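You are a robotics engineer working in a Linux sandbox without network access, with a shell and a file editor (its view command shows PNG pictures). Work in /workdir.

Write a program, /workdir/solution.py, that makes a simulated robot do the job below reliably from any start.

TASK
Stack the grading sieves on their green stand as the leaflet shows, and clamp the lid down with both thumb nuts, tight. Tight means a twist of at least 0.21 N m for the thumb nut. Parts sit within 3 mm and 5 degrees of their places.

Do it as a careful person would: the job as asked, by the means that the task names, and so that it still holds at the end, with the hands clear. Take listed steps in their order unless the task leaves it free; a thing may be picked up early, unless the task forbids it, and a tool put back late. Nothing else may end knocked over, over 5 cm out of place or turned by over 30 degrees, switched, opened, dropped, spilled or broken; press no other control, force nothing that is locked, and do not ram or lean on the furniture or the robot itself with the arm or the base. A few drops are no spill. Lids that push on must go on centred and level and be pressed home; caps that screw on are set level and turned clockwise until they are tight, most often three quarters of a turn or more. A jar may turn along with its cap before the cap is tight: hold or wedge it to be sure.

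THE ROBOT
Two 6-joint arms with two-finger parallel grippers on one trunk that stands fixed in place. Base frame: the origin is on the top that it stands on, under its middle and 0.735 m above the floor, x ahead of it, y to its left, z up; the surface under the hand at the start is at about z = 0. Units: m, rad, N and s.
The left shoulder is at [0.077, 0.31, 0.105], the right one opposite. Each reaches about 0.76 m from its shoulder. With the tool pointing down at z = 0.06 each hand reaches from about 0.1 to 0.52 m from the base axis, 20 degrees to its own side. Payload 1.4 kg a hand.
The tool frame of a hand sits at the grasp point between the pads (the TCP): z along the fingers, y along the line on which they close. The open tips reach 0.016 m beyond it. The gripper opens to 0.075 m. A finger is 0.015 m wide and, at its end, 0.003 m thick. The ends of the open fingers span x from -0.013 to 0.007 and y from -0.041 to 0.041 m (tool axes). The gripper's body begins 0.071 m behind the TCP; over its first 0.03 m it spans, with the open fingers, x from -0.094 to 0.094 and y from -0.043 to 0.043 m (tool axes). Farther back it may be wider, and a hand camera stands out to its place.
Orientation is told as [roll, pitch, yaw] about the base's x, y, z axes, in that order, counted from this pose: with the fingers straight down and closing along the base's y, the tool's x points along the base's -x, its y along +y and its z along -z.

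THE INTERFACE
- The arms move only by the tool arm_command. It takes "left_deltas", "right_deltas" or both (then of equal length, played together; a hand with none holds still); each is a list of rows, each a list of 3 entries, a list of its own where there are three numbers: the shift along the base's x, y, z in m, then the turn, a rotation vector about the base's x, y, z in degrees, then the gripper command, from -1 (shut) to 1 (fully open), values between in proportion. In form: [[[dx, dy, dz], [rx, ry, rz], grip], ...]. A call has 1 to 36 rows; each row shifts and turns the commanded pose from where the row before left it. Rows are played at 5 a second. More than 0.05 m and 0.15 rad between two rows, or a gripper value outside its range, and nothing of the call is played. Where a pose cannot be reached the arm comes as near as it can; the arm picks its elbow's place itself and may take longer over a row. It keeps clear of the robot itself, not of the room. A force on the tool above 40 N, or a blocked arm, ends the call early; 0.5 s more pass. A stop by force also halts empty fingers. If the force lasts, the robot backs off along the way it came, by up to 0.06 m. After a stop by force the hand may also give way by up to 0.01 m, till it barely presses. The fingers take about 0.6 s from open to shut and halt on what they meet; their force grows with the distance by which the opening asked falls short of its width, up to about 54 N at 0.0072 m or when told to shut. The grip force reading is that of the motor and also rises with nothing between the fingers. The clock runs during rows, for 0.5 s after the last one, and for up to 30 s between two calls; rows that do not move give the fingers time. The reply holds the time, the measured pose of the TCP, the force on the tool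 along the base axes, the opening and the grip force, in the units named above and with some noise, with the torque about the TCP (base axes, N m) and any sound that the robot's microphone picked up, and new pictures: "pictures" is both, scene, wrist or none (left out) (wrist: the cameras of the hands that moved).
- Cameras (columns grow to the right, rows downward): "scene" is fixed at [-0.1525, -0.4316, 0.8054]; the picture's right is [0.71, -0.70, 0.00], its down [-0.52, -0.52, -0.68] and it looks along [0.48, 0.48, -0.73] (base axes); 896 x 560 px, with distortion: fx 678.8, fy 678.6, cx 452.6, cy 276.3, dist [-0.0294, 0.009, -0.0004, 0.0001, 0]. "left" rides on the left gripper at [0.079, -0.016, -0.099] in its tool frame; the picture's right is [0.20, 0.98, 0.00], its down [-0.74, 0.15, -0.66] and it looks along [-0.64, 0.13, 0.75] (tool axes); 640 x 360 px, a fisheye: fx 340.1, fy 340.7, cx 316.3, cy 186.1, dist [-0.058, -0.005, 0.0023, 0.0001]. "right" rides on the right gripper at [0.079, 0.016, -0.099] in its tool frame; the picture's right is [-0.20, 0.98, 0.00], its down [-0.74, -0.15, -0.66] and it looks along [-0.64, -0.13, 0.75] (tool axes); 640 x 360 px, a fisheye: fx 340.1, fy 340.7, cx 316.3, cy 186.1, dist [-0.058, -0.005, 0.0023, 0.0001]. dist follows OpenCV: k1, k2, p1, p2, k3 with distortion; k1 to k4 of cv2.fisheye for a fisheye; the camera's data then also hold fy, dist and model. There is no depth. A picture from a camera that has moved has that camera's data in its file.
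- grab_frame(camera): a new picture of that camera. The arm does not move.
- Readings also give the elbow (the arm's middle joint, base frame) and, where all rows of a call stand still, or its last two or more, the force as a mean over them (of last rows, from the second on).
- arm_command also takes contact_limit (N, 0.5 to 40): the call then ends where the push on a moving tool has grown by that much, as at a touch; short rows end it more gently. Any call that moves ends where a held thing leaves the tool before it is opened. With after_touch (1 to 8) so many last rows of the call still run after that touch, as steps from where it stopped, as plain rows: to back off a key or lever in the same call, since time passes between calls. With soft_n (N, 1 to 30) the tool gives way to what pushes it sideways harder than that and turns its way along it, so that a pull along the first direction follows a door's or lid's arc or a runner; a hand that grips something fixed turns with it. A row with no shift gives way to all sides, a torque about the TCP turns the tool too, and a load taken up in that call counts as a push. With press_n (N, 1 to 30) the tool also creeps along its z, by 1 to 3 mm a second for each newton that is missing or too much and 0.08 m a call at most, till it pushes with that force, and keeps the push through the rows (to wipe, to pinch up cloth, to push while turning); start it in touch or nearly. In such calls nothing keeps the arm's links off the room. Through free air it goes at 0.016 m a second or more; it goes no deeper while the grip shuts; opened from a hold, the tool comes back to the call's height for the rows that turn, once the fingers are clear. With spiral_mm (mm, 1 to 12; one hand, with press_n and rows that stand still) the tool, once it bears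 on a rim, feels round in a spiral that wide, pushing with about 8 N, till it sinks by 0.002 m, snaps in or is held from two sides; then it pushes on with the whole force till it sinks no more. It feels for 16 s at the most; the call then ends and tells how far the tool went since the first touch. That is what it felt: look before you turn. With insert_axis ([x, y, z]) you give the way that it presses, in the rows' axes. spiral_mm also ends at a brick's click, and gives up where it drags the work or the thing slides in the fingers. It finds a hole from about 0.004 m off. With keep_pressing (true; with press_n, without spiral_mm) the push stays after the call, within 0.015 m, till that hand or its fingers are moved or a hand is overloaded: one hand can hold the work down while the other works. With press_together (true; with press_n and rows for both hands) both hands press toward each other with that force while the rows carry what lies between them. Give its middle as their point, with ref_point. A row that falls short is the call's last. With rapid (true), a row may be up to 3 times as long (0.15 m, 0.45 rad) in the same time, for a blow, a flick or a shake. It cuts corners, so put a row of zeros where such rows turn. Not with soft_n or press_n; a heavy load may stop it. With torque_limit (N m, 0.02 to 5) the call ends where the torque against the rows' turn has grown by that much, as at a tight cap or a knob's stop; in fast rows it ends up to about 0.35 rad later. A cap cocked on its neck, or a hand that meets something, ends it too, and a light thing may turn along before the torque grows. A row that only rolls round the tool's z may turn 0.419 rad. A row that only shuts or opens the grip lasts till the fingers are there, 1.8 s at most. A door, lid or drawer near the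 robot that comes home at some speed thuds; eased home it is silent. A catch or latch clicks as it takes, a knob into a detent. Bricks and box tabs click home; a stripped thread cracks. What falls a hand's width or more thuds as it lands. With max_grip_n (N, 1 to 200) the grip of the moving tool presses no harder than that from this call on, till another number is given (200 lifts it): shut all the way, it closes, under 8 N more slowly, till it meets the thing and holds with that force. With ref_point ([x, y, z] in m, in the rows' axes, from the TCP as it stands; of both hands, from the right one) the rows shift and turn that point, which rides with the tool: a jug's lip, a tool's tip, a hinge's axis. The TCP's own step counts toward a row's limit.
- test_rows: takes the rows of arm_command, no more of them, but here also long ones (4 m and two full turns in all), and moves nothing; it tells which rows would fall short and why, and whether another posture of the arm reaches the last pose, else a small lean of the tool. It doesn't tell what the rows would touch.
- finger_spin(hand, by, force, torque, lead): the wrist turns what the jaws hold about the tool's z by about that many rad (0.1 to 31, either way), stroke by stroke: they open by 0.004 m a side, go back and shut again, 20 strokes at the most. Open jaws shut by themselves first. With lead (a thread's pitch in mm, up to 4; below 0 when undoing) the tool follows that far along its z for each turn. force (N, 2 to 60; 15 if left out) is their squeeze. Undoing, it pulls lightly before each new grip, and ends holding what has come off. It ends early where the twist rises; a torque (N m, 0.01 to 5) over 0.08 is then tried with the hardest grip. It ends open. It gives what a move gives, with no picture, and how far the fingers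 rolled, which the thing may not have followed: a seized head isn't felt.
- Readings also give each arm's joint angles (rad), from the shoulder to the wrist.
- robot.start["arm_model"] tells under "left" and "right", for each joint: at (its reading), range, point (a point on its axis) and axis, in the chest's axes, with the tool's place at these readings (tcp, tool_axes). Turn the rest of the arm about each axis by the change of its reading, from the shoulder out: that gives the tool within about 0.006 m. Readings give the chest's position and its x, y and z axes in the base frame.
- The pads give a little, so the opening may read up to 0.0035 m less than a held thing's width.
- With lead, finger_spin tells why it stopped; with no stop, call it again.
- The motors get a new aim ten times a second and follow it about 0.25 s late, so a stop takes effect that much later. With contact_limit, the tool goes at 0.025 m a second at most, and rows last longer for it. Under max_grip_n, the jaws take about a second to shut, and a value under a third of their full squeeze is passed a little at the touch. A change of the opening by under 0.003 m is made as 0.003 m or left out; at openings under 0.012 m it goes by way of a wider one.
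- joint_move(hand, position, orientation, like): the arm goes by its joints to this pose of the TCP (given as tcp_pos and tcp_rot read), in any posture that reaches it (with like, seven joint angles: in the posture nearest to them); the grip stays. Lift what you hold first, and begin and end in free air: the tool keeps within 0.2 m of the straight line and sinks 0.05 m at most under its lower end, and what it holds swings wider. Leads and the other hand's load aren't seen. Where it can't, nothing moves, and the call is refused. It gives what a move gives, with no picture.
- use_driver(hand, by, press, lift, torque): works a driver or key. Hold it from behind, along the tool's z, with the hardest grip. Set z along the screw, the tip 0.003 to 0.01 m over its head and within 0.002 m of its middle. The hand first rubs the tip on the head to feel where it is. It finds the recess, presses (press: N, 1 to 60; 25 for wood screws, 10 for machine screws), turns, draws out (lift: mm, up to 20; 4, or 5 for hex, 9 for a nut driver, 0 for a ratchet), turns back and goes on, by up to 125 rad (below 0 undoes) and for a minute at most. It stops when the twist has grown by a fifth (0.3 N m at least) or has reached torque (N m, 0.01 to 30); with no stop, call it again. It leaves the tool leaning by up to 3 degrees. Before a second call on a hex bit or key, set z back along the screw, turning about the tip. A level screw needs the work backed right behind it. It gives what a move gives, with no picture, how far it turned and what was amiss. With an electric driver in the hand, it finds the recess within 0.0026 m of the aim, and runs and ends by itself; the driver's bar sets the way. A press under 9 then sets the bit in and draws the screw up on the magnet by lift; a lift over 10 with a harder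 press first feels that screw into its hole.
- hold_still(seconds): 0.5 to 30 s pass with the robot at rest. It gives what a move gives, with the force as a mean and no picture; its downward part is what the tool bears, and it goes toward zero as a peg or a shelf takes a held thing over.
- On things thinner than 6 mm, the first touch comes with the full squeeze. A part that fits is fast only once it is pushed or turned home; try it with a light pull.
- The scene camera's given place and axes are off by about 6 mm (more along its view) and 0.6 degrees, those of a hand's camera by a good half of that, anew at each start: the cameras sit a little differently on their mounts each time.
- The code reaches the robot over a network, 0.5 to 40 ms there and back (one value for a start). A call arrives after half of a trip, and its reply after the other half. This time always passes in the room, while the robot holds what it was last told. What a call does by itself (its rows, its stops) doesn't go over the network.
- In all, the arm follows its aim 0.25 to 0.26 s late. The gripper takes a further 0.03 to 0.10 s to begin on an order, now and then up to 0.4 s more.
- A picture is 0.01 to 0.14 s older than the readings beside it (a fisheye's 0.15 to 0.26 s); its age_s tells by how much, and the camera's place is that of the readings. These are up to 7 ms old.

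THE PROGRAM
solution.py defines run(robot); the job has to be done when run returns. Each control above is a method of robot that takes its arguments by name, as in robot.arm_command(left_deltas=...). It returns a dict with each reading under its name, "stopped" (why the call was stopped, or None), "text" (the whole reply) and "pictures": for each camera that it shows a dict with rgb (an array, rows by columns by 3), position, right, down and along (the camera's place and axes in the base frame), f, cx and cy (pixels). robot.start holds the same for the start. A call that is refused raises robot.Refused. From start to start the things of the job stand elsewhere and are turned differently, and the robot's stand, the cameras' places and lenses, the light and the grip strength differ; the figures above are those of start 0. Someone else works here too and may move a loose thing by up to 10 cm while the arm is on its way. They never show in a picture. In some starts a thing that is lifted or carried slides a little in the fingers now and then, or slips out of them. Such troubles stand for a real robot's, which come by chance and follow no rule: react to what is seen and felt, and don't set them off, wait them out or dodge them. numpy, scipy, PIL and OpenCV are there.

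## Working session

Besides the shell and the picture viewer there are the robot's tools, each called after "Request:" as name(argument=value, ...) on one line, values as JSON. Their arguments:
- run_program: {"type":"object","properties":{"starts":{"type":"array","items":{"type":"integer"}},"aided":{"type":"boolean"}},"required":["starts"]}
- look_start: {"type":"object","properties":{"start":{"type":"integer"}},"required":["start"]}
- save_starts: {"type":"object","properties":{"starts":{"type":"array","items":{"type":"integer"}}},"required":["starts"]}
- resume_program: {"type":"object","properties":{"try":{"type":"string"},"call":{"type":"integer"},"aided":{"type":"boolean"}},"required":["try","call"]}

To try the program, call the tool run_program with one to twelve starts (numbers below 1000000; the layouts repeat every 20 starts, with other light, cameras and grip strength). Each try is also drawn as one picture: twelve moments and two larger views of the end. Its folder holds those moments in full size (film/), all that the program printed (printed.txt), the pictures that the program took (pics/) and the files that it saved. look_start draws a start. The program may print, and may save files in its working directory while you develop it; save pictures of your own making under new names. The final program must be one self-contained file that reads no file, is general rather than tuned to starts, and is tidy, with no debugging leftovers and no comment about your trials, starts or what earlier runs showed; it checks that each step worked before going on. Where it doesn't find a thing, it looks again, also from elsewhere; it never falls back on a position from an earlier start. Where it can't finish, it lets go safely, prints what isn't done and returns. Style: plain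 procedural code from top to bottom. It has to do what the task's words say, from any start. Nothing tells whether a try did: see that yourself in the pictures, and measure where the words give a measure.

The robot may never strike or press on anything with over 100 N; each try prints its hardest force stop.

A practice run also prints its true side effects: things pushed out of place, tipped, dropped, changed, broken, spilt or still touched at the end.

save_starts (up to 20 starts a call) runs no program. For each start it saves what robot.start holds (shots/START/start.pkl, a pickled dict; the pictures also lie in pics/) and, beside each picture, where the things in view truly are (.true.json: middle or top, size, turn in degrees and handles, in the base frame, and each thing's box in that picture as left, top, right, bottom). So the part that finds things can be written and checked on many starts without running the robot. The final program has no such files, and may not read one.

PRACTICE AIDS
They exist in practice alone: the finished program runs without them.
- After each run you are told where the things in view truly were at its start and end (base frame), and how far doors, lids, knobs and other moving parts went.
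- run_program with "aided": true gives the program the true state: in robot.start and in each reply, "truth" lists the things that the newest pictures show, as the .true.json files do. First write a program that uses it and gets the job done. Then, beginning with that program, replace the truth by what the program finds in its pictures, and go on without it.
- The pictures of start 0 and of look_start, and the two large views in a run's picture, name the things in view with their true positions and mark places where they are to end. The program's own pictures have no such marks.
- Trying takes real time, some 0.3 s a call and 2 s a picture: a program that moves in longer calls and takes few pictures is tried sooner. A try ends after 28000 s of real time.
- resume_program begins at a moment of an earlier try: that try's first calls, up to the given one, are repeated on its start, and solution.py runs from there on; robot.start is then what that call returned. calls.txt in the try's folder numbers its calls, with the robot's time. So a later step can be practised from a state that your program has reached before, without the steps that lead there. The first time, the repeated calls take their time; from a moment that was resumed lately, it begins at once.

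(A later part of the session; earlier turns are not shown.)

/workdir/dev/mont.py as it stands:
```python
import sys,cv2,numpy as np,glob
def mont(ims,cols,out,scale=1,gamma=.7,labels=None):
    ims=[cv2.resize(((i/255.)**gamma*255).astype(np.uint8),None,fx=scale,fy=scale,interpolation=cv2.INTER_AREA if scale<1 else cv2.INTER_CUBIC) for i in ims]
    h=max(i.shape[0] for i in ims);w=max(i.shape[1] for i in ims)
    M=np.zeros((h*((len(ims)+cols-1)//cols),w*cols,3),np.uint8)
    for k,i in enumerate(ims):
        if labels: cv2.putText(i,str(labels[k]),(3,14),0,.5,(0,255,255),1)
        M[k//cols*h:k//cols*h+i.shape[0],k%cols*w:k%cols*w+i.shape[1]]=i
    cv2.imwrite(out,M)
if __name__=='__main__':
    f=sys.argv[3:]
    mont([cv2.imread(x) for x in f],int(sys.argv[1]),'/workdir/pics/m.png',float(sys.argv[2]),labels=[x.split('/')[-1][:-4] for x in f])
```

```bash
cd /workdir/runs && sed -n 87,203p 023_start28/trace.txt | cut -c1-260
```

```text
>> stack c155 t230.2 lid
>> find c155 t230.2 lid
   plan lid {rating: 1.10, hand: left, grip: [-0.   1.7 34.4]<yaw -90 tilt 150>, axes: <yaw -0 tilt 150>}
>> pick c155 t230.2 lid
   look34 c157 l ok d [2.5 1.9 1.5] [ 0.3 -0.3  0.1] sd [0.3 0.3 0.3] board:51/0.94 plate:44/0.98 seat:16/0.88 rods:40/1.00 tips:20/0.95 pan:25/0.76 fine:38/0.89 medium:35/0.80 coarse:54/0.59 lid:150/0.97 | lid [392.2 -61.7   8.8] tilt 0.1
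   look35 c161 l ok d [ 0.7 -0.4 -0.5] [ 0.1 -0.1  0. ] sd [0.3 0.3 0.2] board:48/0.96 plate:44/0.98 seat:14/0.93 rods:36/0.97 pan:23/0.70 fine:34/0.88 medium:30/0.93 coarse:14/0.93 lid:200/0.96 | lid [392.2 -61.7   8.9] tilt 0.1
   look36 c167 l ok d [-0.2  0.1 -0.5] [-0.   0.  -0.1] sd [0.2 0.2 0.2] board:28/0.96 plate:45/0.96 seat:17/0.82 rods:40/1.00 tips:14/1.00 pan:27/0.74 fine:39/0.90 medium:37/0.92 coarse:54/0.61 lid:192/0.94 | lid [388.6 -57.5  61.7] tilt 1.1
   look37 c170 l ok d [-1.7  0.3  0.6] [ 0.2  0.3 -0.1] sd [0.4 0.3 0.4] board:75/0.96 plate:27/0.89 rods:35/0.91 tips:34/0.79 pan:12/0.42 fine:34/0.85 medium:17/0.59 coarse:11/0.91 lid:192/0.96 | lid [266.5 144.9 193.1] tilt 2.4
   look38 c172 l ok d [-0.7 -1.4  0.3] [-0.1  0.  -0.1] sd [0.2 0.1 0.4] board:68/0.94 plate:2/0.00 rods:36/1.00 tips:42/0.95 medium:3/0.00 coarse:41/0.85 lid:192/0.97 | lid [335.6 144.2 190. ] tilt 1.9
>> insert c172 t261.0 left
   look39 c176 l ok d [ 0.3  0.7 -0.2] [-0.1  0.1  0.1] sd [0.2 0.1 0.4] board:36/0.92 rods:28/1.00 tips:48/1.00 coarse:32/0.88 lid:192/0.96 | lid [342.5 143.3 192.9] tilt 0.3
     lower c190 p [340.9 142.1 198.2] lag [-1.9  1.9 -1.1] [ 0.3  1.  -0. ] F [0.9, -0.7, 1.6] T [0.04, 0.18, 0.01] open 0.0249 57.2
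        h/miss/sag 29.3/0.8/7.6 26.0/0.3/7.9 23.4/0.4/7.6 21.7/0.5/7.5 20.7/0.3/8.2 18.4/0.4/7.4 15.2/0.4/7.7 11.4/0.5/8.6 9.4/0.8/7.6 6.8/1.2/7.1 3.6/0.5/7.3 0.9/0.9/7.0 1.1/0.5/3.7 0.6/0.4/1.1
   look40 c191 l ok d [0.7 0.3 1.9] [ 0.   0.1 -0. ] sd [0.2 0.1 0.2] board:63/0.94 plate:4/0.25 rods:44/0.98 tips:30/0.73 fine:3/0.67 medium:5/0.60 coarse:54/0.74 lid:191/0.92 | lid [342.8 143.6 165.5] tilt 0.7
   look41 c195 l ok d [ 0.2  0.6 -0.1] [0.  0.  0.1] sd [0.2 0.1 0.5] board:37/0.95 rods:28/1.00 tips:48/0.98 medium:1/0.00 coarse:32/0.59 lid:192/0.97 | lid [341.1 142.6 194.4] tilt 0.5
     lower c202 p [340.7 142.6 217.4] lag [-1.9  2.2 -1. ] [ 0.3  0.6 -0.1] F [-2.3, 0.9, -1.8] T [0.05, -0.03, -0.01] open 0.0249 57.4
        h/miss/sag 29.2/1.1/7.9 26.3/0.6/7.8 23.0/0.6/8.3 21.3/0.2/8.7 20.8/0.2/6.2 20.6/0.5/3.3 19.8/1.6/1.0
   look42 c206 l ok d [-0.3 -0.7  0.3] [-0.  0. -0.] sd [0.2 0.1 0.4] board:36/0.94 rods:28/1.00 tips:48/0.98 medium:1/0.00 coarse:32/0.72 lid:192/0.97 | lid [341.3 142.6 193.8] tilt 0.3
     lower c219 p [341.4 142.6 200.7] lag [-3.2  2.4  0. ] [ 0.1  0.8 -0.3] F [-0.2, -0.6, 1.8] T [0.08, 0.25, 0.0] open 0.0249 57.4
        h/miss/sag 30.6/1.0/8.2 28.2/0.1/7.6 25.5/0.9/7.4 22.8/0.2/7.2 20.8/0.6/6.2 16.2/1.0/8.0 13.3/0.5/7.9 10.5/0.8/7.8 7.0/1.5/8.4 4.4/1.2/7.9 3.0/0.9/6.2 3.0/0.8/3.2 3.1/0.6/-0.0
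   look43 c220 l ok d [-0.  -0.2  0.2] [-0.1  0.1 -0.1] sd [0.2 0.1 0.2] board:53/0.91 plate:5/0.20 rods:44/1.00 tips:30/0.90 fine:2/0.50 medium:4/0.50 coarse:53/0.77 lid:192/0.91 | lid [342.7 143.2 166.2] tilt 1.1
   look44 c224 l ok d [-0.1 -0.1  0.3] [ 0. -0.  0.] sd [0.2 0.1 0.4] board:36/0.92 rods:28/1.00 tips:48/1.00 coarse:32/0.62 lid:191/0.96 | lid [341.  143.  194.6] tilt 0.7
     lower c236 p [340.9 143.2 200.9] lag [-2.4  0.7 -0.3] [ 0.   0.7 -0.2] F [0.1, -1.5, 2.2] T [0.07, 0.2, -0.01] open 0.0249 56.9
        h/miss/sag 28.1/1.2/8.3 25.8/0.4/7.7 22.2/0.3/8.4 20.5/0.2/7.1 17.1/0.6/7.5 14.5/0.3/7.2 11.8/0.3/6.9 7.9/0.6/8.0 5.8/0.3/7.0 3.0/0.2/6.8 3.1/0.5/3.6 3.3/0.5/0.3
   look45 c237 l ok d [-0.1 -0.1  0.2] [-0.   0.1 -0. ] sd [0.2 0.1 0.2] board:53/0.92 plate:5/0.40 rods:44/1.00 tips:30/0.77 fine:2/0.50 medium:5/0.60 coarse:53/0.62 lid:191/0.92 | lid [342.1 144.  166.4] tilt 1.1
   look46 c241 l ok d [0.1 0.1 0.2] [ 0. -0.  0.] sd [0.2 0.1 0.4] board:36/0.94 rods:28/0.96 tips:48/1.00 coarse:31/0.68 lid:192/0.97 | lid [341.5 142.7 194.5] tilt 0.5
     lower c253 p [340.5 140.8 201.4] lag [-2.9  1.7 -1.6] [ 0.5  0.7 -0.1] F [1.3, -0.7, 3.4] T [0.05, 0.23, -0.04] open 0.0249 56.9
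        h/miss/sag 28.7/0.1/8.3 25.7/1.0/8.4 23.5/0.4/7.6 21.7/0.4/7.4 21.2/0.4/4.8 17.5/0.6/5.7 14.3/0.6/6.0 10.7/0.3/6.7 8.0/0.7/6.5 3.8/1.1/7.8 3.6/0.1/4.9 3.7/0.3/1.6
   look47 c254 l ok d [ 0.3  1.  -0.2] [-0.   0.   0.1] sd [0.2 0.1 0.2] board:51/0.92 plate:3/0.00 rods:44/0.98 tips:28/0.89 fine:2/0.50 medium:4/0.50 coarse:53/0.74 lid:190/0.92 | lid [342.  143.  166.7] tilt 0.9
   look48 c258 l ok d [ 0.2 -0.2 -0.1] [-0. -0. -0.] sd [0.2 0.1 0.4] board:36/0.92 rods:28/1.00 tips:48/0.98 coarse:32/0.72 lid:191/0.98 | lid [341.7 142.2 193.3] tilt 0.4
     lower c265 p [339.1 141.7 218.4] lag [-1.6  0.7  0.6] [ 0.1  0.4 -0.2] F [0.2, 0.1, 2.2] T [0.19, 0.08, 0.03] open 0.0249 56.4
        h/miss/sag 29.4/0.9/7.3 26.7/0.3/7.1 23.2/0.5/7.6 21.8/0.3/7.5 21.2/0.9/5.0 21.0/1.1/2.1 20.7/1.2/-0.6
   look49 c269 l ok d [-0.8 -0.9  0. ] [ 0.1 -0.  -0.1] sd [0.2 0.1 0.4] board:36/0.92 rods:28/1.00 tips:48/1.00 medium:1/0.00 coarse:33/0.61 lid:192/0.98 | lid [341.  141.6 193.8] tilt 0.4
     lower c276 p [342.9 141.9 218.3] lag [-2.1  0.8  1. ] [-0.4  0.4 -0.2] F [0.4, 0.4, 2.6] T [-0.13, 0.09, -0.06] open 0.0249 57.4
        h/miss/sag 29.7/1.1/7.2 26.5/0.8/7.5 23.7/0.5/7.3 22.2/0.4/6.7 21.8/0.5/4.0 21.2/0.9/1.5 20.6/0.5/-1.0
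Trying again: the lid does not go into its place.
>> recover c276 t366.3
>> put_down c277 t367.7 left
   look50 c279 l ok d [ 1.3  0.8 -2.7] [0.8 0.  0.1] sd [0.8 0.4 0.4] board:57/0.96 plate:8/1.00 lid:192/0.99 | lid [271.3 -29.3  60.9] tilt 1.8
     lower c286 p [273.6 -40.4  44.2] lag [ 3.1 -0.   2.4] [0.3 0.1 0.7] F [0.8, -0.5, 2.1] T [0.2, 0.19, 0.03] open 0.0249 57.3
        h/miss/sag 6.8/1.5/5.5 4.9/0.4/5.3 2.3/0.4/5.0 0.9/3.8/3.2 0.5/4.9/0.5 0.4/5.0/-2.4
>> stack c289 t384.9 lid
>> find c289 t384.9 lid
   plan lid {rating: 1.08, hand: left, grip: [-0.   1.7 34.4]<yaw -90 tilt 150>, axes: <yaw -0 tilt 150>}
>> pick c289 t384.9 lid
   look51 c291 l ok d [-0.1  0.1  0.2] [0. 0. 0.] sd [0.7 0.6 0.3] board:69/1.00 lid:165/0.96 | lid [275.6 -39.9   9.1] tilt 0.1
   look52 c294 l ok d [-0.1 -0.2  0.2] [-0.  0. -0.] sd [0.6 0.8 0.2] board:68/1.00 plate:1/0.00 lid:200/0.97 | lid [275.3 -39.3   9.1] tilt 0.2
   look53 c304 l ok d [-0.5 -0.  -0.3] [-0.   0.1 -0. ] sd [0.6 0.8 0.3] board:61/1.00 plate:1/0.00 lid:192/1.00 | lid [273.2 -33.7  57.5] tilt 2.3
   look54 c307 l ok d [ 0.1 -0.1 -0.6] [-0.  -0.2 -0.1] sd [0.3 0.2 0.4] board:76/0.97 plate:27/0.89 rods:37/0.86 tips:31/0.94 pan:11/0.64 fine:32/0.72 medium:20/0.70 coarse:10/0.80 lid:192/0.95 | lid [269.7 143.5 192.6] tilt 2.0
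   look55 c309 l ok d [ 0.3 -0.4  0.7] [0.  0.1 0. ] sd [0.2 0.1 0.4] board:55/0.89 plate:2/0.00 rods:33/1.00 tips:48/0.98 medium:3/0.00 coarse:43/0.49 lid:191/0.97 | lid [337.1 144.5 191.3] tilt 1.5
>> insert c309 t415.1 left
   look56 c313 l ok d [-0.1  0.3  0.1] [-0. -0.  0.] sd [0.2 0.1 0.4] board:39/0.97 rods:29/1.00 tips:48/1.00 medium:1/0.00 coarse:34/0.53 lid:191/0.98 | lid [342.1 143.1 192.5] tilt 0.5
     lower c326 p [339.4 142.3 200. ] lag [-3.2  2.3 -0.1] [-0.   0.5 -0.2] F [0.5, -0.2, 3.0] T [0.06, 0.25, 0.02] open 0.0249 57.2
        h/miss/sag 28.5/1.0/7.3 25.0/0.5/7.9 22.0/1.0/7.9 22.1/0.3/7.4 19.6/0.6/7.0 16.7/0.2/6.9 13.1/0.8/7.5 10.1/0.7/7.6 6.9/0.4/7.8 4.1/0.4/7.6 3.4/0.3/5.3 3.5/0.0/2.0 2.4/0.5/0.1
   look57 c327 l ok d [0.3 0.4 0.4] [-0.   0.1  0. ] sd [0.2 0.1 0.2] board:56/0.91 plate:5/0.40 rods:45/0.98 tips:30/0.77 fine:3/0.67 medium:5/0.60 coarse:55/0.67 lid:191/0.93 | lid [342.3 143.6 165.8] tilt 0.8
   look58 c331 l ok d [-0.   0.2 -0.5] [-0.  0.  0.] sd [0.2 0.1 0.4] board:35/0.94 rods:28/1.00 tips:48/1.00 coarse:33/0.67 lid:192/0.98 | lid [341.9 142.3 194. ] tilt 0.3
     lower c339 p [338.1 142.4 218.2] lag [-3.1  2.1 -0. ] [ 0.5  0.6 -0.2] F [0.2, -0.2, 1.9] T [0.24, 0.1, 0.04] open 0.0249 57.1
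        h/miss/sag 29.1/0.5/6.8 25.8/0.3/7.2 21.5/0.5/8.6 22.0/0.6/8.1 21.3/0.1/8.4 21.2/0.2/5.4 20.5/0.8/3.2 20.6/0.7/0.0
   look59 c343 l ok d [-0.3 -0.5  0. ] [ 0. -0. -0.] sd [0.2 0.1 0.4] board:35/0.97 rods:29/0.97 tips:48/1.00 coarse:34/0.68 lid:192/0.98 | lid [340.5 143.1 193.9] tilt 0.5
     lower c357 p [339.9 142.1 200.8] lag [-4.4  1.4  0.4] [-0.   0.9 -0.5] F [-0.1, -0.6, 2.2] T [0.05, 0.24, -0.02] open 0.0249 57.1
        h/miss/sag 30.7/1.3/7.0 27.5/0.4/7.3 23.7/0.3/8.0 21.4/0.6/8.3 21.5/0.1/8.2 18.3/0.2/8.5 15.0/0.3/8.9 12.4/0.5/8.5 11.1/0.6/6.8 7.7/0.9/7.3 4.7/0.6/7.3 3.1/1.0/5.9 3.2/0.4/2.8 3.3/0.2/-0.4
   look60 c358 l ok d [ 0.1  0.3 -0. ] [ 0.  -0.   0.1] sd [0.2 0.1 0.2] board:45/0.91 plate:4/0.25 rods:44/1.00 tips:30/0.77 fine:2/0.50 medium:5/0.60 coarse:61/0.74 lid:191/0.95 | lid [342.8 143.3 166.2] tilt 1.1
   look61 c362 l ok d [-0.7  0.1  0.5] [0.1 0.  0. ] sd [0.2 0.1 0.4] board:35/0.94 rods:28/0.86 tips:48/0.83 coarse:33/0.76 lid:192/0.97 | lid [341.1 142.4 194.1] tilt 0.5
     lower c374 p [338.7 142.6 201.6] lag [-4.   0.7 -1.2] [ 0.2  1.1 -0.6] F [-0.4, 0.0, 1.2] T [0.06, 0.15, -0.02] open 0.0249 57.7
        h/miss/sag 30.7/1.1/6.8 26.6/1.2/8.0 24.0/0.6/7.5 21.0/0.2/8.1 18.8/0.2/7.3 16.0/0.5/7.2 13.1/0.9/7.1 9.9/0.7/7.4 6.7/0.6/7.6 3.6/0.2/7.7 3.9/0.2/4.4 4.0/0.6/1.2
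   look62 c375 l ok d [ 0.7  0.2 -0.4] [-0.  0.  0.] sd [0.2 0.1 0.2] board:44/0.91 plate:4/0.25 rods:44/0.95 tips:30/0.83 fine:2/1.00 medium:5/0.60 coarse:60/0.77 lid:192/0.91 | lid [342.3 143.8 166.6] tilt 1.1
   look63 c378 l ok d [ 0.4 -0.2  0.2] [-0. -0. -0.] sd [0.2 0.1 0.4] board:35/0.94 rods:28/1.00 tips:48/0.98 coarse:34/0.56 lid:193/0.96 | lid [341.9 141.7 194. ] tilt 0.8
     lower c390 p [339.2 141.3 201. ] lag [-3.3  3.1  1.2] [ 0.5  0.6 -0.3] F [1.1, -0.1, 3.1] T [0.06, 0.24, -0.02] open 0.0249 56.6
        h/miss/sag 27.3/1.0/7.5 24.1/0.2/7.7 22.0/0.3/7.3 21.7/0.5/4.6 16.8/0.7/6.5 13.5/1.1/6.8 9.7/0.9/7.7 8.5/0.3/5.9 6.0/0.7/5.4 3.4/0.6/5.0 3.4/0.5/1.9 3.4/0.6/-1.2
   look64 c391 l ok d [0.1 0.4 0.1] [ 0.  0. -0.] sd [0.2 0.1 0.2] board:43/0.91 plate:4/0.25 rods:44/0.98 tips:30/0.83 fine:2/1.00 medium:5/0.60 coarse:55/0.69 lid:192/0.95 | lid [342.1 142.7 166.5] tilt 0.9
   look65 c395 l ok d [-0.5 -0.6 -0.2] [-0.   0.  -0.1] sd [0.2 0.1 0.4] board:35/0.97 rods:28/1.00 tips:48/0.98 coarse:35/0.69 lid:193/0.95 | lid [340.9 142.3 193.7] tilt 0.6
     lower c401 p [337.3 141.8 219.1] lag [-2.3  1.1 -1.7] [ 0.2  0.9 -0.1] F [-0.3, 0.0, 1.3] T [0.19, 0.1, 0.02] open 0.0249 57.0
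        h/miss/sag 28.7/0.6/8.8 26.8/0.2/7.6 23.7/0.3/7.8 21.9/0.1/7.6 21.4/0.4/5.0 21.6/0.7/1.7
   look66 c406 l ok d [-0.1 -0.  -0. ] [ 0.  0. -0.] sd [0.2 0.1 0.4] board:36/0.94 rods:28/1.00 tips:48/1.00 coarse:34/0.68 lid:192/0.96 | lid [341.4 142.6 194. ] tilt 0.4
     lower c412 p [342.7 141.3 219.4] lag [-1.3 -0.7  1. ] [ 0.1  0.5 -0.3] F [0.9, -0.2, 2.8] T [0.22, 0.15, 0.03] open 0.0249 57.0
        h/miss/sag 29.2/1.1/6.8 25.3/1.3/7.8 22.5/0.3/7.6 22.0/1.6/5.0 21.6/1.8/2.3 21.8/2.1/-1.0
Trying again: the lid does not go into its place.
>> recover c412 t519.3
>> put_down c413 t520.7 left
   look67 c415 l ok d [ 0.4  0.4 -1.1] [0.1 0.  0.1] sd [0.6 0.4 0.3] board:56/1.00 plate:7/1.00 lid:191/1.00 | lid [270.7 -30.6  57.8] tilt 2.0
     lower c426 p [271.5 -36.3  44.9] lag [-0.2  2.4 -3.9] [1.4 0.9 0.1] F [2.0, -1.2, 2.2] T [0.28, -0.01, 0.03] open 0.0249 56.7
        h/miss/sag 6.0/1.6/6.3 4.8/1.3/6.3 4.2/1.1/6.8 4.2/1.0/6.8 1.9/0.5/9.2 1.9/0.5/9.2 1.8/0.6/9.3 1.7/0.2/9.4 1.6/1.1/6.5 1.2/1.5/3.9
>> stack c428 t541.4 lid
>> find c428 t541.4 lid
   plan lid {rating: 1.10, hand: left, grip: [-0.   1.7 34.4]<yaw -90 tilt 150>, axes: <yaw -0 tilt 150>}
>> pick c428 t541.4 lid
   look68 c430 l ok d [0.5 0.  1. ] [-0.  -0.1  0. ] sd [0.5 0.6 0.3] board:70/1.00 lid:146/0.97 | lid [271.8 -37.8   9.3] tilt 0.1
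   look69 c433 l ok d [ 0.2 -0.2 -0.3] [ 0.  0. -0.] sd [0.5 0.3 0.2] board:67/1.00 plate:3/1.00 lid:200/0.97 | lid [271.5 -37.9   9.1] tilt 0.2
   look70 c442 l ok d [-1.3 -0.4 -0.1] [-0.   0.1 -0.1] sd [0.5 0.5 0.3] board:70/1.00 plate:3/1.00 lid:199/0.10 | lid [269.5 -31.5  56.8] tilt 2.9
   look71 c443 l ok d [-0.1 -0.2 -0.1] [ 0.1 -0.  -0.1] sd [0.5 0.5 0.3] board:70/1.00 plate:3/1.00 lid:193/0.21 | lid [282.1 -16.   53.6] tilt 26.3
Trying again: the lid has slipped.
>> recover c443 t559.0
>> stack c444 t561.0 lid
>> find c444 t561.0 lid
   lid lid 0.79 151 [269.  -33.5   9. ]<yaw -175 tilt 0>
   plan lid {rating: 0.98, hand: left, grip: [ 0.3 -1.6 34.2]<yaw 100 tilt 142>, axes: <yaw 10 tilt 142>}
>> pick c444 t561.0 lid
   look72 c447 l ok d [-0.5 -0.4 -2.4] [ 0.2  0.1 -0.1] sd [0.6 0.3 0.3] board:71/1.00 plate:15/1.00 rods:1/0.00 lid:124/0.98 | lid [269.3 -32.7   9. ] tilt 0.0
   look73 c452 l ok d [ 0.8  0.3 -0.5] [ 0.  -0.1 -0. ] sd [0.5 0.2 0.3] board:73/0.99 plate:23/1.00 rods:3/0.67 lid:198/0.97 | lid [269.2 -32.4   9.1] tilt 0.0
   look74 c458 l ok d [-0.3  0.3 -0.3] [-0.  0.  0.] sd [0.5 0.2 0.3] board:56/0.96 plate:21/0.90 rods:19/0.95 lid:189/0.99 | lid [266.4 -26.   57.1] tilt 2.0
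   look75 c460 l ok d [1.  0.  0.9] [ 0.2 -0.1 -0.1] sd [0.4 0.3 0.4] board:48/0.94 plate:12/0.92 rods:38/0.79 tips:20/0.70 pan:2/1.00 fine:17/0.24 medium:37/0.76 coarse:28/0.46 lid:189/0.98 | lid [268.8 142.1 191. ] tilt 2.2
   look76 c462 l ok d [0.7 0.4 0.1] [-0.   0.   0.1] sd [0.3 0.2 0.4] board:38/0.92 rods:25/0.56 tips:38/0.58 coarse:41/0.78 lid:189/0.97 | lid [337.3 144.5 189.7] tilt 2.3
>> insert c462 t589.5 left
   look77 c466 l ok d [-0.9 -0.7  0.2] [-0.   0.   0.1] sd [0.2 0.1 0.3] board:36/0.97 rods:20/0.70 tips:38/0.89 coarse:32/0.75 lid:187/0.98 | lid [341.2 143.9 193.8] tilt 0.2
     lower c478 p [340.7 142.3 199.5] lag [-1.3  1.6 -0.6] [ 0.1  0.7 -0.4] F [0.6, -0.4, 2.6] T [0.03, 0.22, 0.01] open 0.0248 56.9
        h/miss/sag 28.7/0.6/7.8 25.0/0.5/8.5 22.1/0.5/8.4 18.5/1.0/9.0 16.3/0.6/8.2 13.0/0.5/8.5 9.9/0.1/8.6 7.2/0.2/8.3 4.1/0.6/8.3 2.9/0.6/6.5 2.9/0.3/3.3 2.6/0.8/0.6
   look78 c479 l ok d [-0.5 -0.7  0.4] [-0.  -0.1 -0. ] sd [0.2 0.1 0.2] board:35/0.94 rods:36/0.75 tips:30/0.80 medium:5/0.60 coarse:58/0.67 lid:190/0.96 | lid [341.7 142.6 165.9] tilt 0.9
   look79 c483 l ok d [0.3 0.5 0.1] [0.  0.  0.1] sd [0.2 0.1 0.3] board:35/0.97 rods:20/0.70 tips:40/0.90 coarse:33/0.70 lid:190/0.98 | lid [341.9 143.1 193.2] tilt 0.6
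     lower c495 p [340.2 142.  199.2] lag [ 0.8  0.7 -1.2] [ 0.3  0.6 -0.3] F [0.5, 0.2, 3.1] T [0.08, 0.21, -0.01] open 0.0248 56.9
        h/miss/sag 28.2/0.5/8.6 25.2/0.7/8.6 22.5/0.2/8.2 21.5/0.3/6.2 21.2/0.6/3.4 16.3/0.8/5.3 11.4/0.8/7.2 10.1/0.8/5.5 6.2/1.1/6.5 3.2/0.5/6.5 3.1/0.4/3.5 2.3/1.2/1.2
   look80 c496 l ok d [-0.  -0.2  0.2] [-0.  -0.1 -0. ] sd [0.2 0.1 0.2] board:35/0.94 rods:36/0.72 tips:30/0.83 medium:5/0.60 coarse:52/0.71 lid:191/0.93 | lid [341.3 142.6 165.4] tilt 0.7
   look81 c500 l ok d [-0.3  0.3 -0.4] [-0.   0.1  0.1] sd [0.2 0.1 0.3] board:35/0.94 rods:20/0.65 tips:39/0.95 coarse:33/0.79 lid:188/0.98 | lid [341.5 142.8 195.1] tilt 0.1
     lower c513 p [341.5 142.1 199.1] lag [-2.   1.3  0.2] [ 0.3  1.  -0.4] F [-0.6, -1.3, 3.3] T [0.17, 0.25, 0.02] open 0.0247 56.9
        h/miss/sag 29.6/0.3/7.9 25.7/0.8/8.8 24.1/0.9/7.5 21.4/0.0/7.8 18.1/0.3/8.1 14.0/0.5/9.3 11.0/0.7/9.2 8.4/0.5/8.8 5.0/0.3/9.2 3.1/0.4/8.1 3.0/0.3/5.1 2.4/0.1/2.6 2.1/0.6/-0.2
   look82 c514 l ok d [-0.2 -0.6  0. ] [ 0.  -0.1 -0.1] sd [0.2 0.1 0.2] board:34/0.94 rods:36/0.64 tips:32/0.88 medium:4/0.50 coarse:67/0.72 lid:190/0.94 | lid [342.8 142.6 165.1] tilt 0.8
   look83 c517 l ok d [-0.  -0.3  0.2] [ 0.  -0.  -0.1] sd [0.3 0.2 0.5] board:32/0.97 rods:13/0.85 tips:20/0.60 coarse:7/0.71 lid:152/0.93 | lid [342.7 142.4 164.5] tilt 0.7
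>> start_nut c517 t645.9 first nut
```

```bash
cd /workdir/runs && sed -n 17,86p 023_start28/trace.txt | grep -v "^   look.*| [a-z]* \[[0-9. -]* [0-9]\.[0-9]\]" | cut -c1-250; ls 023_start28 | grep -v look; cat 023_start28/printed.txt | tail -30
```

```text
>> stack c6 t20.1 pan
>> find c6 t20.1 pan
   plan pan {rating: 1.00, hand: right, grip: [-38.9  29.8  36.8]<yaw 50 tilt 150>, axes: <yaw 80 tilt 150>}
>> pick c6 t20.1 pan
   look3 c20 r ok d [ 0.4  0.2 -0.2] [-0.  -0.1 -0.1] sd [0.3 0.6 0.4] board:99/0.83 plate:56/0.96 seat:18/1.00 rods:14/0.79 pan:89/0.85 | pan [235.2 -62.1  63.2] tilt 1.1
   look4 c22 r ok d [ 2.8  1.2 -4.2] [-0.8 -0.8 -0. ] sd [0.2 0.2 0.4] board:72/0.82 plate:60/0.85 seat:22/0.91 rods:45/0.93 pan:90/0.88 | pan [238.6 138.2  52.9] tilt 2.0
   look5 c24 r ok d [-1.8 -0.7  2.4] [-0.1 -0.5  0.1] sd [0.2 0.1 0.2] board:62/0.92 plate:47/0.91 seat:20/0.90 rods:38/0.95 pan:89/0.82 | pan [335.5 138.7  58.9] tilt 1.2
>> insert c24 t45.3 right
   look6 c28 r ok d [ 0.9 -0.6 -0.1] [-0.  -0.1 -0.1] sd [0.2 0.1 0.2] board:58/0.78 plate:49/0.92 seat:20/0.95 rods:32/0.97 pan:90/0.83 | pan [342.5 142.1  43.1] tilt 0.3
     lower c36 p [292.9 147.1  63. ] lag [-3.8 -3.9 -1. ] [-1.1  1.1 -0.2] F [1.5, 0.6, 1.8] T [-0.18, -0.07, -0.05] open 0.0032 56.8
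        h/miss/sag 14.1/0.4/6.8 11.6/0.6/6.2 9.5/0.2/6.5 5.4/1.0/7.5 3.1/0.7/6.6 1.5/0.6/5.2 -0.0/0.8/3.8 -0.2/0.5/1.0
   look7 c37 r ok d [-0.7 -0.6  0.6] [ 0.  -0.   0.1] sd [0.2 0.1 0.2] board:44/0.82 plate:56/0.71 seat:20/0.70 rods:26/0.96 pan:89/0.84 | pan [341.  143.2  27.4] tilt 0.5
   look8 c41 r ok d [ 0.8  0.4 -0.2] [ 0.1  0.  -0.1] sd [0.2 0.1 0.2] board:76/0.83 plate:43/0.88 seat:18/1.00 rods:40/0.93 pan:115/0.90 | pan [342.  143.4  27. ] tilt 0.5
>> stack c41 t63.2 fine
>> find c41 t63.2 fine
   plan fine {rating: 1.10, hand: left, grip: [-10.6 -47.9  36.8]<yaw -10 tilt 150>, axes: <yaw -90 tilt 150>}
>> pick c41 t63.2 fine
   sieve fine 0.65 147 [338.2 512.5   9. ]<yaw 0 tilt 0>
   nut (0.58, 2) 0.79 62 [427.8 374.6   9.9]<yaw -0 tilt 2>
   nut (0.56, 5) 0.76 48 [492.7 290.5   1.1]<yaw 0 tilt 5>
Trying again: the fine is not where it was.
>> recover c46 t80.2
>> stack c48 t83.9 fine
>> find c48 t83.9 fine
   plan fine {rating: 1.10, hand: left, grip: [-33.2 -36.1  36.8]<yaw -40 tilt 150>, axes: <yaw -80 tilt 150>}
>> pick c48 t83.9 fine
   look12 c58 l ok d [-0.3  0.1 -0.2] [ 0.   0.1 -0. ] sd [0.7 0.8 0.5] board:58/0.84 plate:56/0.77 seat:19/0.32 rods:74/0.99 tips:36/0.94 pan:106/0.95 fine:114/0.93 | fine [335.9 510.5  65.8] tilt 1.1
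   look13 c60 l ok d [ 6.8  9.2 -5.2] [ 1.3 -0.8  0.1] sd [0.3 0.2 0.5] board:57/0.96 plate:49/0.76 seat:13/0.92 rods:60/0.95 tips:9/1.00 pan:59/0.83 fine:114/0.89 | fine [241.6 156.1  88.4] tilt 2.0
   look14 c62 l ok d [-0.7 -2.3 -0.4] [ 0.1 -0.2 -0.4] sd [0.2 0.1 0.3] board:55/0.95 plate:34/0.94 seat:3/0.67 rods:32/1.00 tips:24/0.88 pan:63/0.94 fine:114/0.89 | fine [337.9 142.7  91.2] tilt 1.2
>> insert c62 t108.9 left
   look15 c66 l ok d [-0.1 -0.4 -0.3] [ 0.1  0.  -0.1] sd [0.2 0.1 0.2] board:57/0.95 plate:36/0.89 seat:6/1.00 rods:36/1.00 tips:14/0.93 pan:65/0.88 fine:115/0.93 | fine [341.2 141.2  75.6] tilt 2.6
     lower c83 p [292.2 138.9 100.1] lag [-3.1  1.6  3.5] [0.5 1.  0.1] F [0.4, -0.3, 6.3] T [0.35, 0.1, 0.0] open 0.0027 57.2
        h/miss/sag 13.1/1.9/2.5 12.2/1.4/0.9 9.7/1.5/1.3 8.6/1.8/2.4 8.4/0.8/2.5 8.3/0.8/2.6 7.7/0.9/3.3 7.5/0.7/3.5 7.5/0.8/3.5 7.6/0.7/3.4 8.0/0.7/3.0 7.6/0.5/3.2 4.5/1.1/3.3 3.0/0.8/1.9 0.3/0.6/1.7 -0.0/0.7/-1.0 -0.6/0.8/-3.5
   look16 c84 l ok d [1.  0.4 0.8] [ 0. -0.  0.] sd [0.2 0.1 0.2] board:57/0.95 plate:40/0.93 seat:13/1.00 rods:40/1.00 tips:3/1.00 pan:68/0.62 fine:116/0.91 | fine [342.8 144.   61.4] tilt 0.4
   look17 c87 l ok d [-0.   0.3 -0.4] [-0.  0.  0.] sd [0.2 0.1 0.3] board:65/0.88 plate:33/0.91 seat:1/0.00 rods:29/1.00 tips:24/0.96 pan:47/0.40 fine:142/0.89 | fine [343.3 144.   61. ] tilt 0.4
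>> stack c87 t134.4 medium
>> find c87 t134.4 medium
   plan medium {rating: 0.96, hand: left, grip: [-47.9  10.4  36.5]<yaw -100 tilt 142>, axes: <yaw -50 tilt 142>}
>> pick c87 t134.4 medium
   look20 c99 l ok d [-0.5 -0.2 -0.6] [ 0.   0.  -0.1] sd [1.2 1.  0.7] board:33/0.97 medium:119/0.84 | medium [ 297.4 -252.2   65. ] tilt 1.6
   look21 c101 l ok d [-0.8  0.7 -1.9] [-0.3 -0.4 -0.2] sd [0.4 0.3 0.5] board:76/0.96 plate:66/0.74 seat:20/0.85 rods:46/0.96 tips:26/1.00 pan:30/0.83 fine:28/0.32 medium:119/0.93 | medium [232.6 146.8 122.3] tilt 1.6
   look22 c103 l ok d [-0.3 -1.7 -1.1] [0.2 0.1 0. ] sd [0.2 0.1 0.2] board:77/0.90 plate:26/0.85 rods:55/0.89 tips:24/1.00 pan:8/0.88 fine:95/0.83 medium:119/0.91 | medium [336.3 145.  120.9] tilt 1.9
>> insert c103 t163.8 left
   look23 c107 l ok d [ 0.2  0.2 -0.4] [0.  0.1 0. ] sd [0.2 0.1 0.2] board:74/0.93 plate:26/0.88 rods:57/0.81 tips:24/0.96 pan:8/0.75 fine:95/0.81 medium:119/0.92 | medium [341.8 143.8 113. ] tilt 0.5
     lower c118 p [304.6 113.9 130.2] lag [-3.1  1.2  1. ] [0.3 1.2 0.2] F [0.0, -0.5, 4.4] T [0.25, 0.21, 0.07] open 0.0036 57.0
        h/miss/sag 17.8/1.2/3.9 13.4/0.5/5.5 11.3/0.8/4.6 9.2/0.9/5.2 9.2/0.9/5.2 9.4/0.5/4.9 7.1/0.7/4.2 3.8/0.3/4.6 1.2/0.4/4.2 0.5/0.7/2.0 0.4/0.6/-1.0
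   look24 c119 l ok d [0.6 0.1 0.1] [ 0.1  0.1 -0. ] sd [0.2 0.1 0.1] board:74/0.92 plate:33/0.79 rods:57/0.82 tips:24/0.75 pan:9/0.67 fine:107/0.70 medium:119/0.92 | medium [343.8 143.1  95.4] tilt 0.6
   look25 c122 l ok d [-0.1  0.8  0.4] [-0.1 -0.1  0.1] sd [0.2 0.1 0.4] board:72/0.89 plate:7/0.43 rods:61/0.85 tips:36/1.00 fine:45/0.33 medium:140/0.90 | medium [344.1 143.3  94.4] tilt 0.4
>> stack c122 t183.5 coarse
>> find c122 t183.5 coarse
   plan coarse {rating: 1.14, hand: left, grip: [ 14.7 -46.8  36.8]<yaw 20 tilt 150>, axes: <yaw -40 tilt 150>}
>> pick c122 t183.5 coarse
   look28 c132 l ok d [-0.6  1.  -0.1] [-0.1  0.   0.2] sd [0.2 0.2 0.1] board:51/0.96 plate:53/0.79 seat:20/0.95 rods:48/0.96 pan:36/0.64 fine:60/0.85 medium:113/0.82 coarse:112/0.92 | coarse [230.1 313.3  66.7] tilt 2.0
   look29 c135 l ok d [-0.2  0.7 -1.1] [ 0.1 -0.2  0.1] sd [0.5 0.4 0.5] board:73/0.97 plate:63/0.90 seat:20/0.70 rods:40/0.78 tips:24/0.92 pan:29/0.90 fine:13/0.54 coarse:113/0.96 | coarse [236.4 144.2 157.7] tilt 0.9
   look30 c137 l ok d [-0.2 -1.7  0.2] [ 0.1  0.2 -0.1] sd [0.2 0.1 0.3] board:76/0.92 plate:21/0.71 rods:66/0.91 tips:32/0.81 pan:3/0.67 fine:12/0.17 medium:96/0.77 coarse:113/0.96 | coarse [338.4 142.9 159.4] tilt 2.0
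>> insert c137 t211.2 left
   look31 c141 l ok d [ 0.3 -0.5 -0. ] [-0.   0.1 -0. ] sd [0.2 0.1 0.2] board:73/0.90 plate:22/0.73 rods:66/0.88 tips:30/0.73 pan:3/0.67 fine:9/0.44 medium:96/0.78 coarse:118/0.92 | coarse [343.2 142.6 148.8] tilt 0.2
     lower c150 p [309.5 107.7 165.3] lag [-2.   0.5  0.6] [-0.1  0.8  0.2] F [0.3, -1.4, 2.3] T [0.16, 0.16, 0.03] open 0.003 56.9
        h/miss/sag 17.0/0.6/4.4 14.3/0.4/4.2 12.9/1.1/2.8 10.3/1.2/2.1 7.1/0.2/4.9 4.6/0.3/4.4 1.3/0.4/4.7 0.4/0.7/2.5 0.4/0.7/-0.6
   look32 c151 l ok d [0.5 0.5 0.5] [ 0. -0.  0.] sd [0.2 0.1 0.2] board:70/0.86 plate:28/0.71 rods:71/0.90 tips:24/0.71 pan:4/0.50 fine:27/0.67 medium:104/0.70 coarse:113/0.97 | coarse [344.3 143.5 130. ] tilt 0.8
   look33 c155 l ok d [-0.3  0.3  0. ] [ 0.1 -0.1  0. ] sd [0.2 0.2 0.4] board:70/0.90 plate:13/0.85 rods:58/0.90 tips:31/0.94 fine:4/0.25 medium:48/0.46 coarse:139/0.93 | coarse [344.  144.3 128.8] tilt 0.4
calls.txt
end.pkl
film
film.png
log.pkl
pics
printed.txt
solution.py
trace.txt
c46 Trying again: the fine is not where it was.
c276 Trying again: the lid does not go into its place.
c412 Trying again: the lid does not go into its place.
c443 Trying again: the lid has slipped.
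c720 The grader is stacked and both nuts are tight.
c720 ! calls 720 looks 123 real 2205 s
```

```bash
cd /workdir && python3 dev/mont.py 2 0.75 runs/023_start28/look040.jpg runs/023_start28/look043.jpg runs/023_start28/look082.jpg runs/023_start28/look083.jpg; for s in 21 22 24 25 26 27 29 30 32 33; do echo -n "$s: "; grep -A12 ">> insert" runs/023_start$s/trace.txt | grep "| lid" | tail -2 | sed 's/.*| lid//' | tr '\n' ' '; echo; done
```

```text
21:  [353.7 133.6 164.2] tilt 0.8  [353.2 133.6 163.3] tilt 1.2 
22:  [341.1  43.1 164.2] tilt 1.1  [340.1  41.7 162.7] tilt 0.8 
24:  [343.9 195.9 164.5] tilt 1.2  [342.8 195.6 161.3] tilt 0.7 
25:  [331.9 147.9 164.5] tilt 1.0  [331.7 147.3 162.6] tilt 1.2 
26:  [408.3 104.4 164.2] tilt 0.6  [407.9 104.1 161.1] tilt 0.8 
27:  [388.6 100.3 162.9] tilt 0.7  [388.4 100.5 160.5] tilt 1.1 
29:  [352.   48.6 165.1] tilt 0.8  [352.6  47.5 163. ] tilt 0.8 
30:  [379.6  95.7 163.3] tilt 0.7  [379.2  95.6 161.5] tilt 0.7 
32:  [347.1 185.7 164.4] tilt 0.9  [346.6 185.4 162.7] tilt 0.7 
33:  [388.  191.3 164.6] tilt 0.6  [387.1 191.1 161.6] tilt 0.7 
```

View /workdir/pics/m.png

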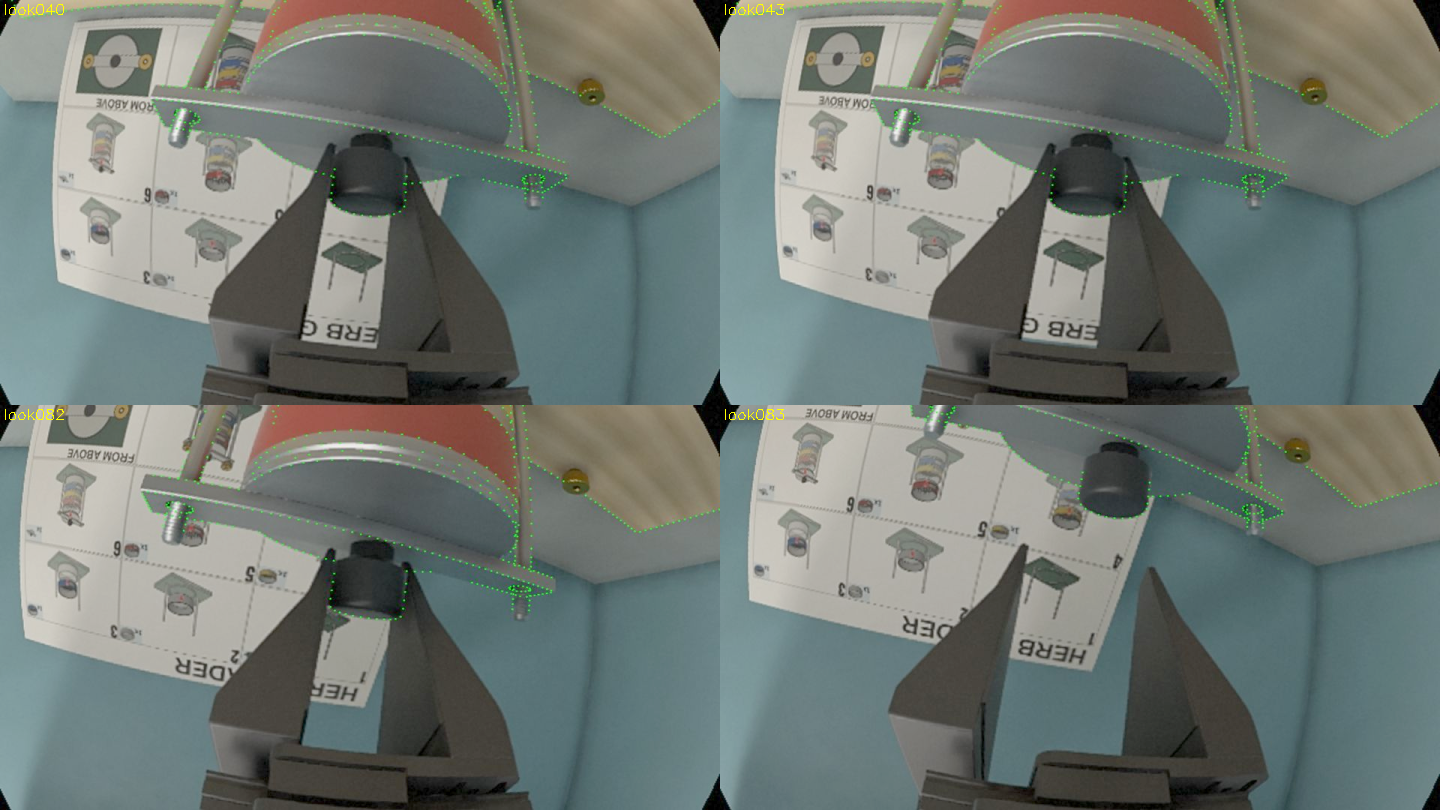

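```bash
cd /workdir/runs && grep -n "Trying" 023_start33/trace.txt; awk '/>> start_nut/{n++} n>=2' 023_start33/trace.txt | head -60 | cut -c1-250
```

```text
142:Trying again: the second nut has slipped.
>> start_nut c256 t430.1 second nut
>> find c256 t430.1 second nut
>> study_nut c256 t430.1 second nut
>> look_at c256 t430.1
   look60 c258 l ok d [-0.8  1.4  2.6] [ 0.1 -0.4 -0. ] sd [0.5 1.3 0.6] board:52/1.00 plate:14/1.00 seat:1/1.00
   nut (0.53, 5) 0.87 65 [521.7 351.7   0.1]<yaw 0 tilt 5>
   plan second nut {rating: 0.92, hand: left, grip: [-3.2  1.2 21.8]<yaw -20 tilt 146>, axes: <yaw 38 tilt 146>, rod: 1, last: -61.86}
>> pick c258 t438.0 second nut
   look61 c261 l ok d [-0.1 -0.1  1.1] [ 0.1 -0.2 -0.2] sd [0.8 1.9 0.9] board:33/1.00 plate:7/1.00 second nut:52/0.85 | second nut [521.2 350.7   2.6] tilt 12.1
   look62 c264 l ok d [-1.2  0.4  1.4] [ 0.1 -0.7 -0.1] sd [1.1 1.5 0.6] board:45/0.98 plate:16/1.00 second nut:74/0.74 | second nut [523.2 350.8   2.1] tilt 19.3
   look63 c274 l ok d [-0.3  0.1  0.2] [-0.1 -0.1  0. ] sd [1.2 1.7 0.8] board:37/1.00 plate:9/1.00 second nut:63/0.48 | second nut [517.3 349.2  53. ] tilt 18.1
   look64 c275 l ok d [-0.1  0.   0.1] [-0. -0. -0.] sd [1.2 1.7 0.8] board:37/1.00 plate:9/1.00 second nut:60/0.57 | second nut [513.4 350.1  56.2] tilt 38.9
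Trying again: the second nut has slipped.
>> recover c275 t462.0
>> put_down c275 t462.0 left
   look65 c277 l ok d [ 2.2  0.3 -0.8] [ 0.1 -0.5  0.2] sd [0.2 0.2 0.2] board:58/0.97 plate:75/0.61 seat:20/0.75 rods:42/0.98 tips:4/1.00 pan:36/0.72 fine:60/0.77 medium:55/0.78 coarse:38/0.87 lid:6/0.67 second nut:63/0.60 | second nut [260.5 251.7 
     lower c285 p [258.4 250.7  33.8] lag [ 1.4 -0.8  8.2] [ 0.3 -0.3 -0. ] F [0.9, 1.3, 7.1] T [0.04, -0.02, -0.03] open 0.031 51.0
        h/miss/sag 13.5/0.5/-1.5 10.4/0.7/-1.4 7.0/0.3/-1.1 5.4/0.3/-1.7 3.4/0.4/-2.7 3.3/0.4/-5.5 3.0/0.9/-8.2
>> run_down c287 t482.6 -1
>> start_nut c287 t482.6 second nut
>> find c287 t482.6 second nut
>> study_nut c287 t482.6 second nut
>> look_at c287 t482.6
   look66 c290 l ok d [-0.8  1.   0.8] [-0.2  0.  -0.1] sd [0.3 0.4 0.3] board:96/0.98 plate:54/0.80 seat:18/0.89 rods:18/0.94 pan:29/1.00 fine:45/0.87 medium:15/1.00
   nut (0.49, 94) 0.67 68 [252.1 264.9  23.6]<yaw -69 tilt 94>
   plan second nut {rating: -0.21, hand: left, grip: [-2.9 -1.7 21.8]<yaw 30 tilt 146>, axes: <yaw 38 tilt 146>, rod: 1, last: -56.86}
   relay second nut {rating: 0.79, hand: left, grip: [-8.8  0.  10.4]<yaw 0 tilt 60>, pose: [260.6 262.1  22.8]<yaw -104 tilt 85>}
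>> pick c290 t488.2 second nut
   look67 c293 l ok d [ 0.2 -1.  -0.3] [ 0.1  0.1 -0.1] sd [0.2 0.2 0.2] board:90/0.99 plate:83/0.82 seat:15/0.80 rods:40/1.00 tips:2/1.00 pan:23/0.87 fine:29/0.97 medium:20/0.95 coarse:2/0.50 second nut:80/0.75 | second nut [253.3 263.8  23.2] tilt 
   look68 c297 l ok d [-0.2 -0.5  0.2] [-0.  0. -0.] sd [0.2 0.2 0.2] board:86/0.97 plate:75/0.84 seat:11/0.91 rods:29/1.00 pan:19/0.84 fine:17/0.94 medium:1/1.00 second nut:80/0.78 | second nut [252.9 263.9  23.8] tilt 95.7
   look69 c306 l ok d [ 0.1  0.5 -0.2] [-0.  0.  0.] sd [0.2 0.2 0.2] board:84/0.99 plate:61/0.74 seat:16/1.00 rods:37/1.00 pan:26/0.88 fine:32/0.97 medium:17/0.88 second nut:54/0.85 | second nut [250.8 264.7  81.7] tilt 92.2
>> put_down c306 t508.9 left
   look70 c308 l ok d [-0.1 -0.9  0. ] [-0.  -0.1 -0.1] sd [0.2 0.2 0.1] board:55/0.95 plate:74/0.54 seat:20/0.80 rods:38/0.97 tips:1/0.00 pan:36/0.72 fine:60/0.80 medium:58/0.72 coarse:29/0.69 second nut:54/0.89 | second nut [259.6 260.6  81.2] tilt
     lower c321 p [259.9 250.2  31.5] lag [ 3.3 -0.5  7.4] [ 0.1 -0.4 -0.2] F [1.8, 0.8, 7.5] T [0.13, -0.05, -0.02] open 0.028 51.0
        h/miss/sag 13.6/0.6/-1.5 9.9/0.8/-0.8 7.1/0.6/-1.0 4.6/1.1/-0.9 3.8/0.6/-0.2 3.9/0.6/-0.3 3.6/0.6/-0.0 3.6/0.3/-0.0 1.9/2.2/-1.2 -0.4/1.7/-1.9 -0.5/2.2/-4.7 -0.7/2.6/-7.4
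>> find c323 t527.8 second nut
>> study_nut c323 t527.8 second nut
>> look_at c323 t527.8
   look71 c325 l ok d [ 0.   0.7 -0.2] [0.1 0.  0.1] sd [0.3 0.3 0.3] board:96/0.99 plate:55/0.80 seat:19/0.89 rods:18/0.67 pan:31/1.00 fine:47/0.89 medium:14/1.00
   nut (0.5, 93) 0.71 63 [261.  261.4  24.3]<yaw -124 tilt 93>
   plan second nut {rating: 0.04, hand: left, grip: [-3.4  0.  21.8]<yaw -0 tilt 146>, axes: <yaw 38 tilt 146>, rod: 1, last: -56.86}
   relay second nut {rating: 0.95, hand: left, grip: [-6.8  0.  19.4]<yaw -0 tilt 120>, pose: [258.9 255.3  12.4]<yaw -104 tilt 25>}
>> pick c325 t532.4 second nut
   look72 c327 l ok d [-2.1  0.5 -2.6] [-0.3  0.4  0.2] sd [0.2 0.3 0.2] board:33/0.88 plate:56/0.82 seat:15/0.87 rods:63/0.84 pan:29/0.90 fine:60/0.80 medium:59/0.78 coarse:39/0.74 second nut:58/0.79 | second nut [261.5 262.3  24.4] tilt 91.6
   look73 c331 l ok d [-0.6 -0.4  0.1] [ 0.  -0.2 -0.2] sd [0.2 0.3 0.2] board:28/0.89 plate:58/0.66 seat:20/1.00 rods:42/0.88 pan:33/0.88 fine:60/0.80 medium:39/0.79 second nut:65/0.83 | second nut [261.  261.5  23.2] tilt 87.6
   look74 c338 l ok d [ 0.3 -0.1 -0.1] [-0.   0.   0.1] sd [0.2 0.2 0.2] board:33/0.94 plate:64/0.91 seat:20/0.90 rods:57/0.84 pan:32/0.91 fine:60/0.82 medium:60/0.63 coarse:37/0.78 lid:8/1.00 second nut:45/0.98 | second nut [261.5 260.4  82.1] tilt 
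>> put_down c338 t554.7 left
   look75 c341 l ok d [-0.  -0.2  0.1] [-0.   0.  -0.1] sd [0.2 0.2 0.1] board:56/0.96 plate:73/0.56 seat:20/0.75 rods:42/1.00 tips:2/1.00 pan:36/0.72 fine:59/0.78 medium:58/0.79 coarse:38/0.87 lid:4/0.75 second nut:45/0.98 | second nut [259.2 254.5 
     lower c352 p [260.7 253.6  33.1] lag [ 3.  -0.4  6.1] [ 0.3 -0.2 -0.2] F [-0.1, 0.3, 4.9] T [0.02, -0.04, -0.05] open 0.028 51.1
        h/miss/sag 13.2/0.4/-1.3 10.4/1.0/-1.4 7.7/0.6/-1.8 3.6/0.8/-0.6 3.7/0.8/-0.6 3.7/0.8/-0.6 2.7/0.5/0.3 1.4/1.5/-1.2 0.5/1.9/-3.3 0.3/2.5/-6.1
>> find c354 t575.5 second nut
>> study_nut c354 t575.5 second nut
>> look_at c354 t575.5
   look76 c356 l ok d [-0.  -0.2  0.3] [-0.   0.   0.1] sd [0.3 0.3 0.2] board:95/0.99 plate:80/0.76 seat:12/0.83 rods:10/0.90 pan:21/1.00 fine:32/0.97 medium:12/1.00
   nut (0.53, 3) 0.88 73 [259.  259.3   9.7]<yaw 0 tilt 3>
   plan second nut {rating: 1.07, hand: left, grip: [-1.7  2.9 21.8]<yaw -60 tilt 146>, axes: <yaw 38 tilt 146>, rod: 1, last: -51.86}
>> pick c356 t579.5 second nut
   look77 c358 l ok d [-0.2 -0.3  0.3] [-0.  -0.1 -0.1] sd [0.3 0.2 0.2] board:100/0.97 plate:87/0.68 seat:18/0.89 rods:39/0.97 pan:33/1.00 fine:35/0.97 medium:21/0.71 second nut:74/0.99 | second nut [259.3 259.2   9.6] tilt 2.6
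   look78 c360 l ok d [0.2 0.5 0.2] [ 0.1 -0.   0. ] sd [0.2 0.2 0.2] board:89/0.99 plate:83/0.65 seat:16/0.94 rods:24/0.92 pan:26/1.00 fine:22/1.00 second nut:78/0.96 | second nut [259.3 258.9   9.5] tilt 2.4
   look79 c365 l ok d [ 0.4  0.8 -0.2] [-0.1  0.   0.1] sd [0.3 0.2 0.2] board:98/0.96 plate:67/0.61 seat:12/1.00 rods:45/0.98 pan:26/1.00 fine:38/0.97 medium:15/0.53 second nut:57/0.95 | second nut [257.8 258.4  66.8] tilt 1.2
```

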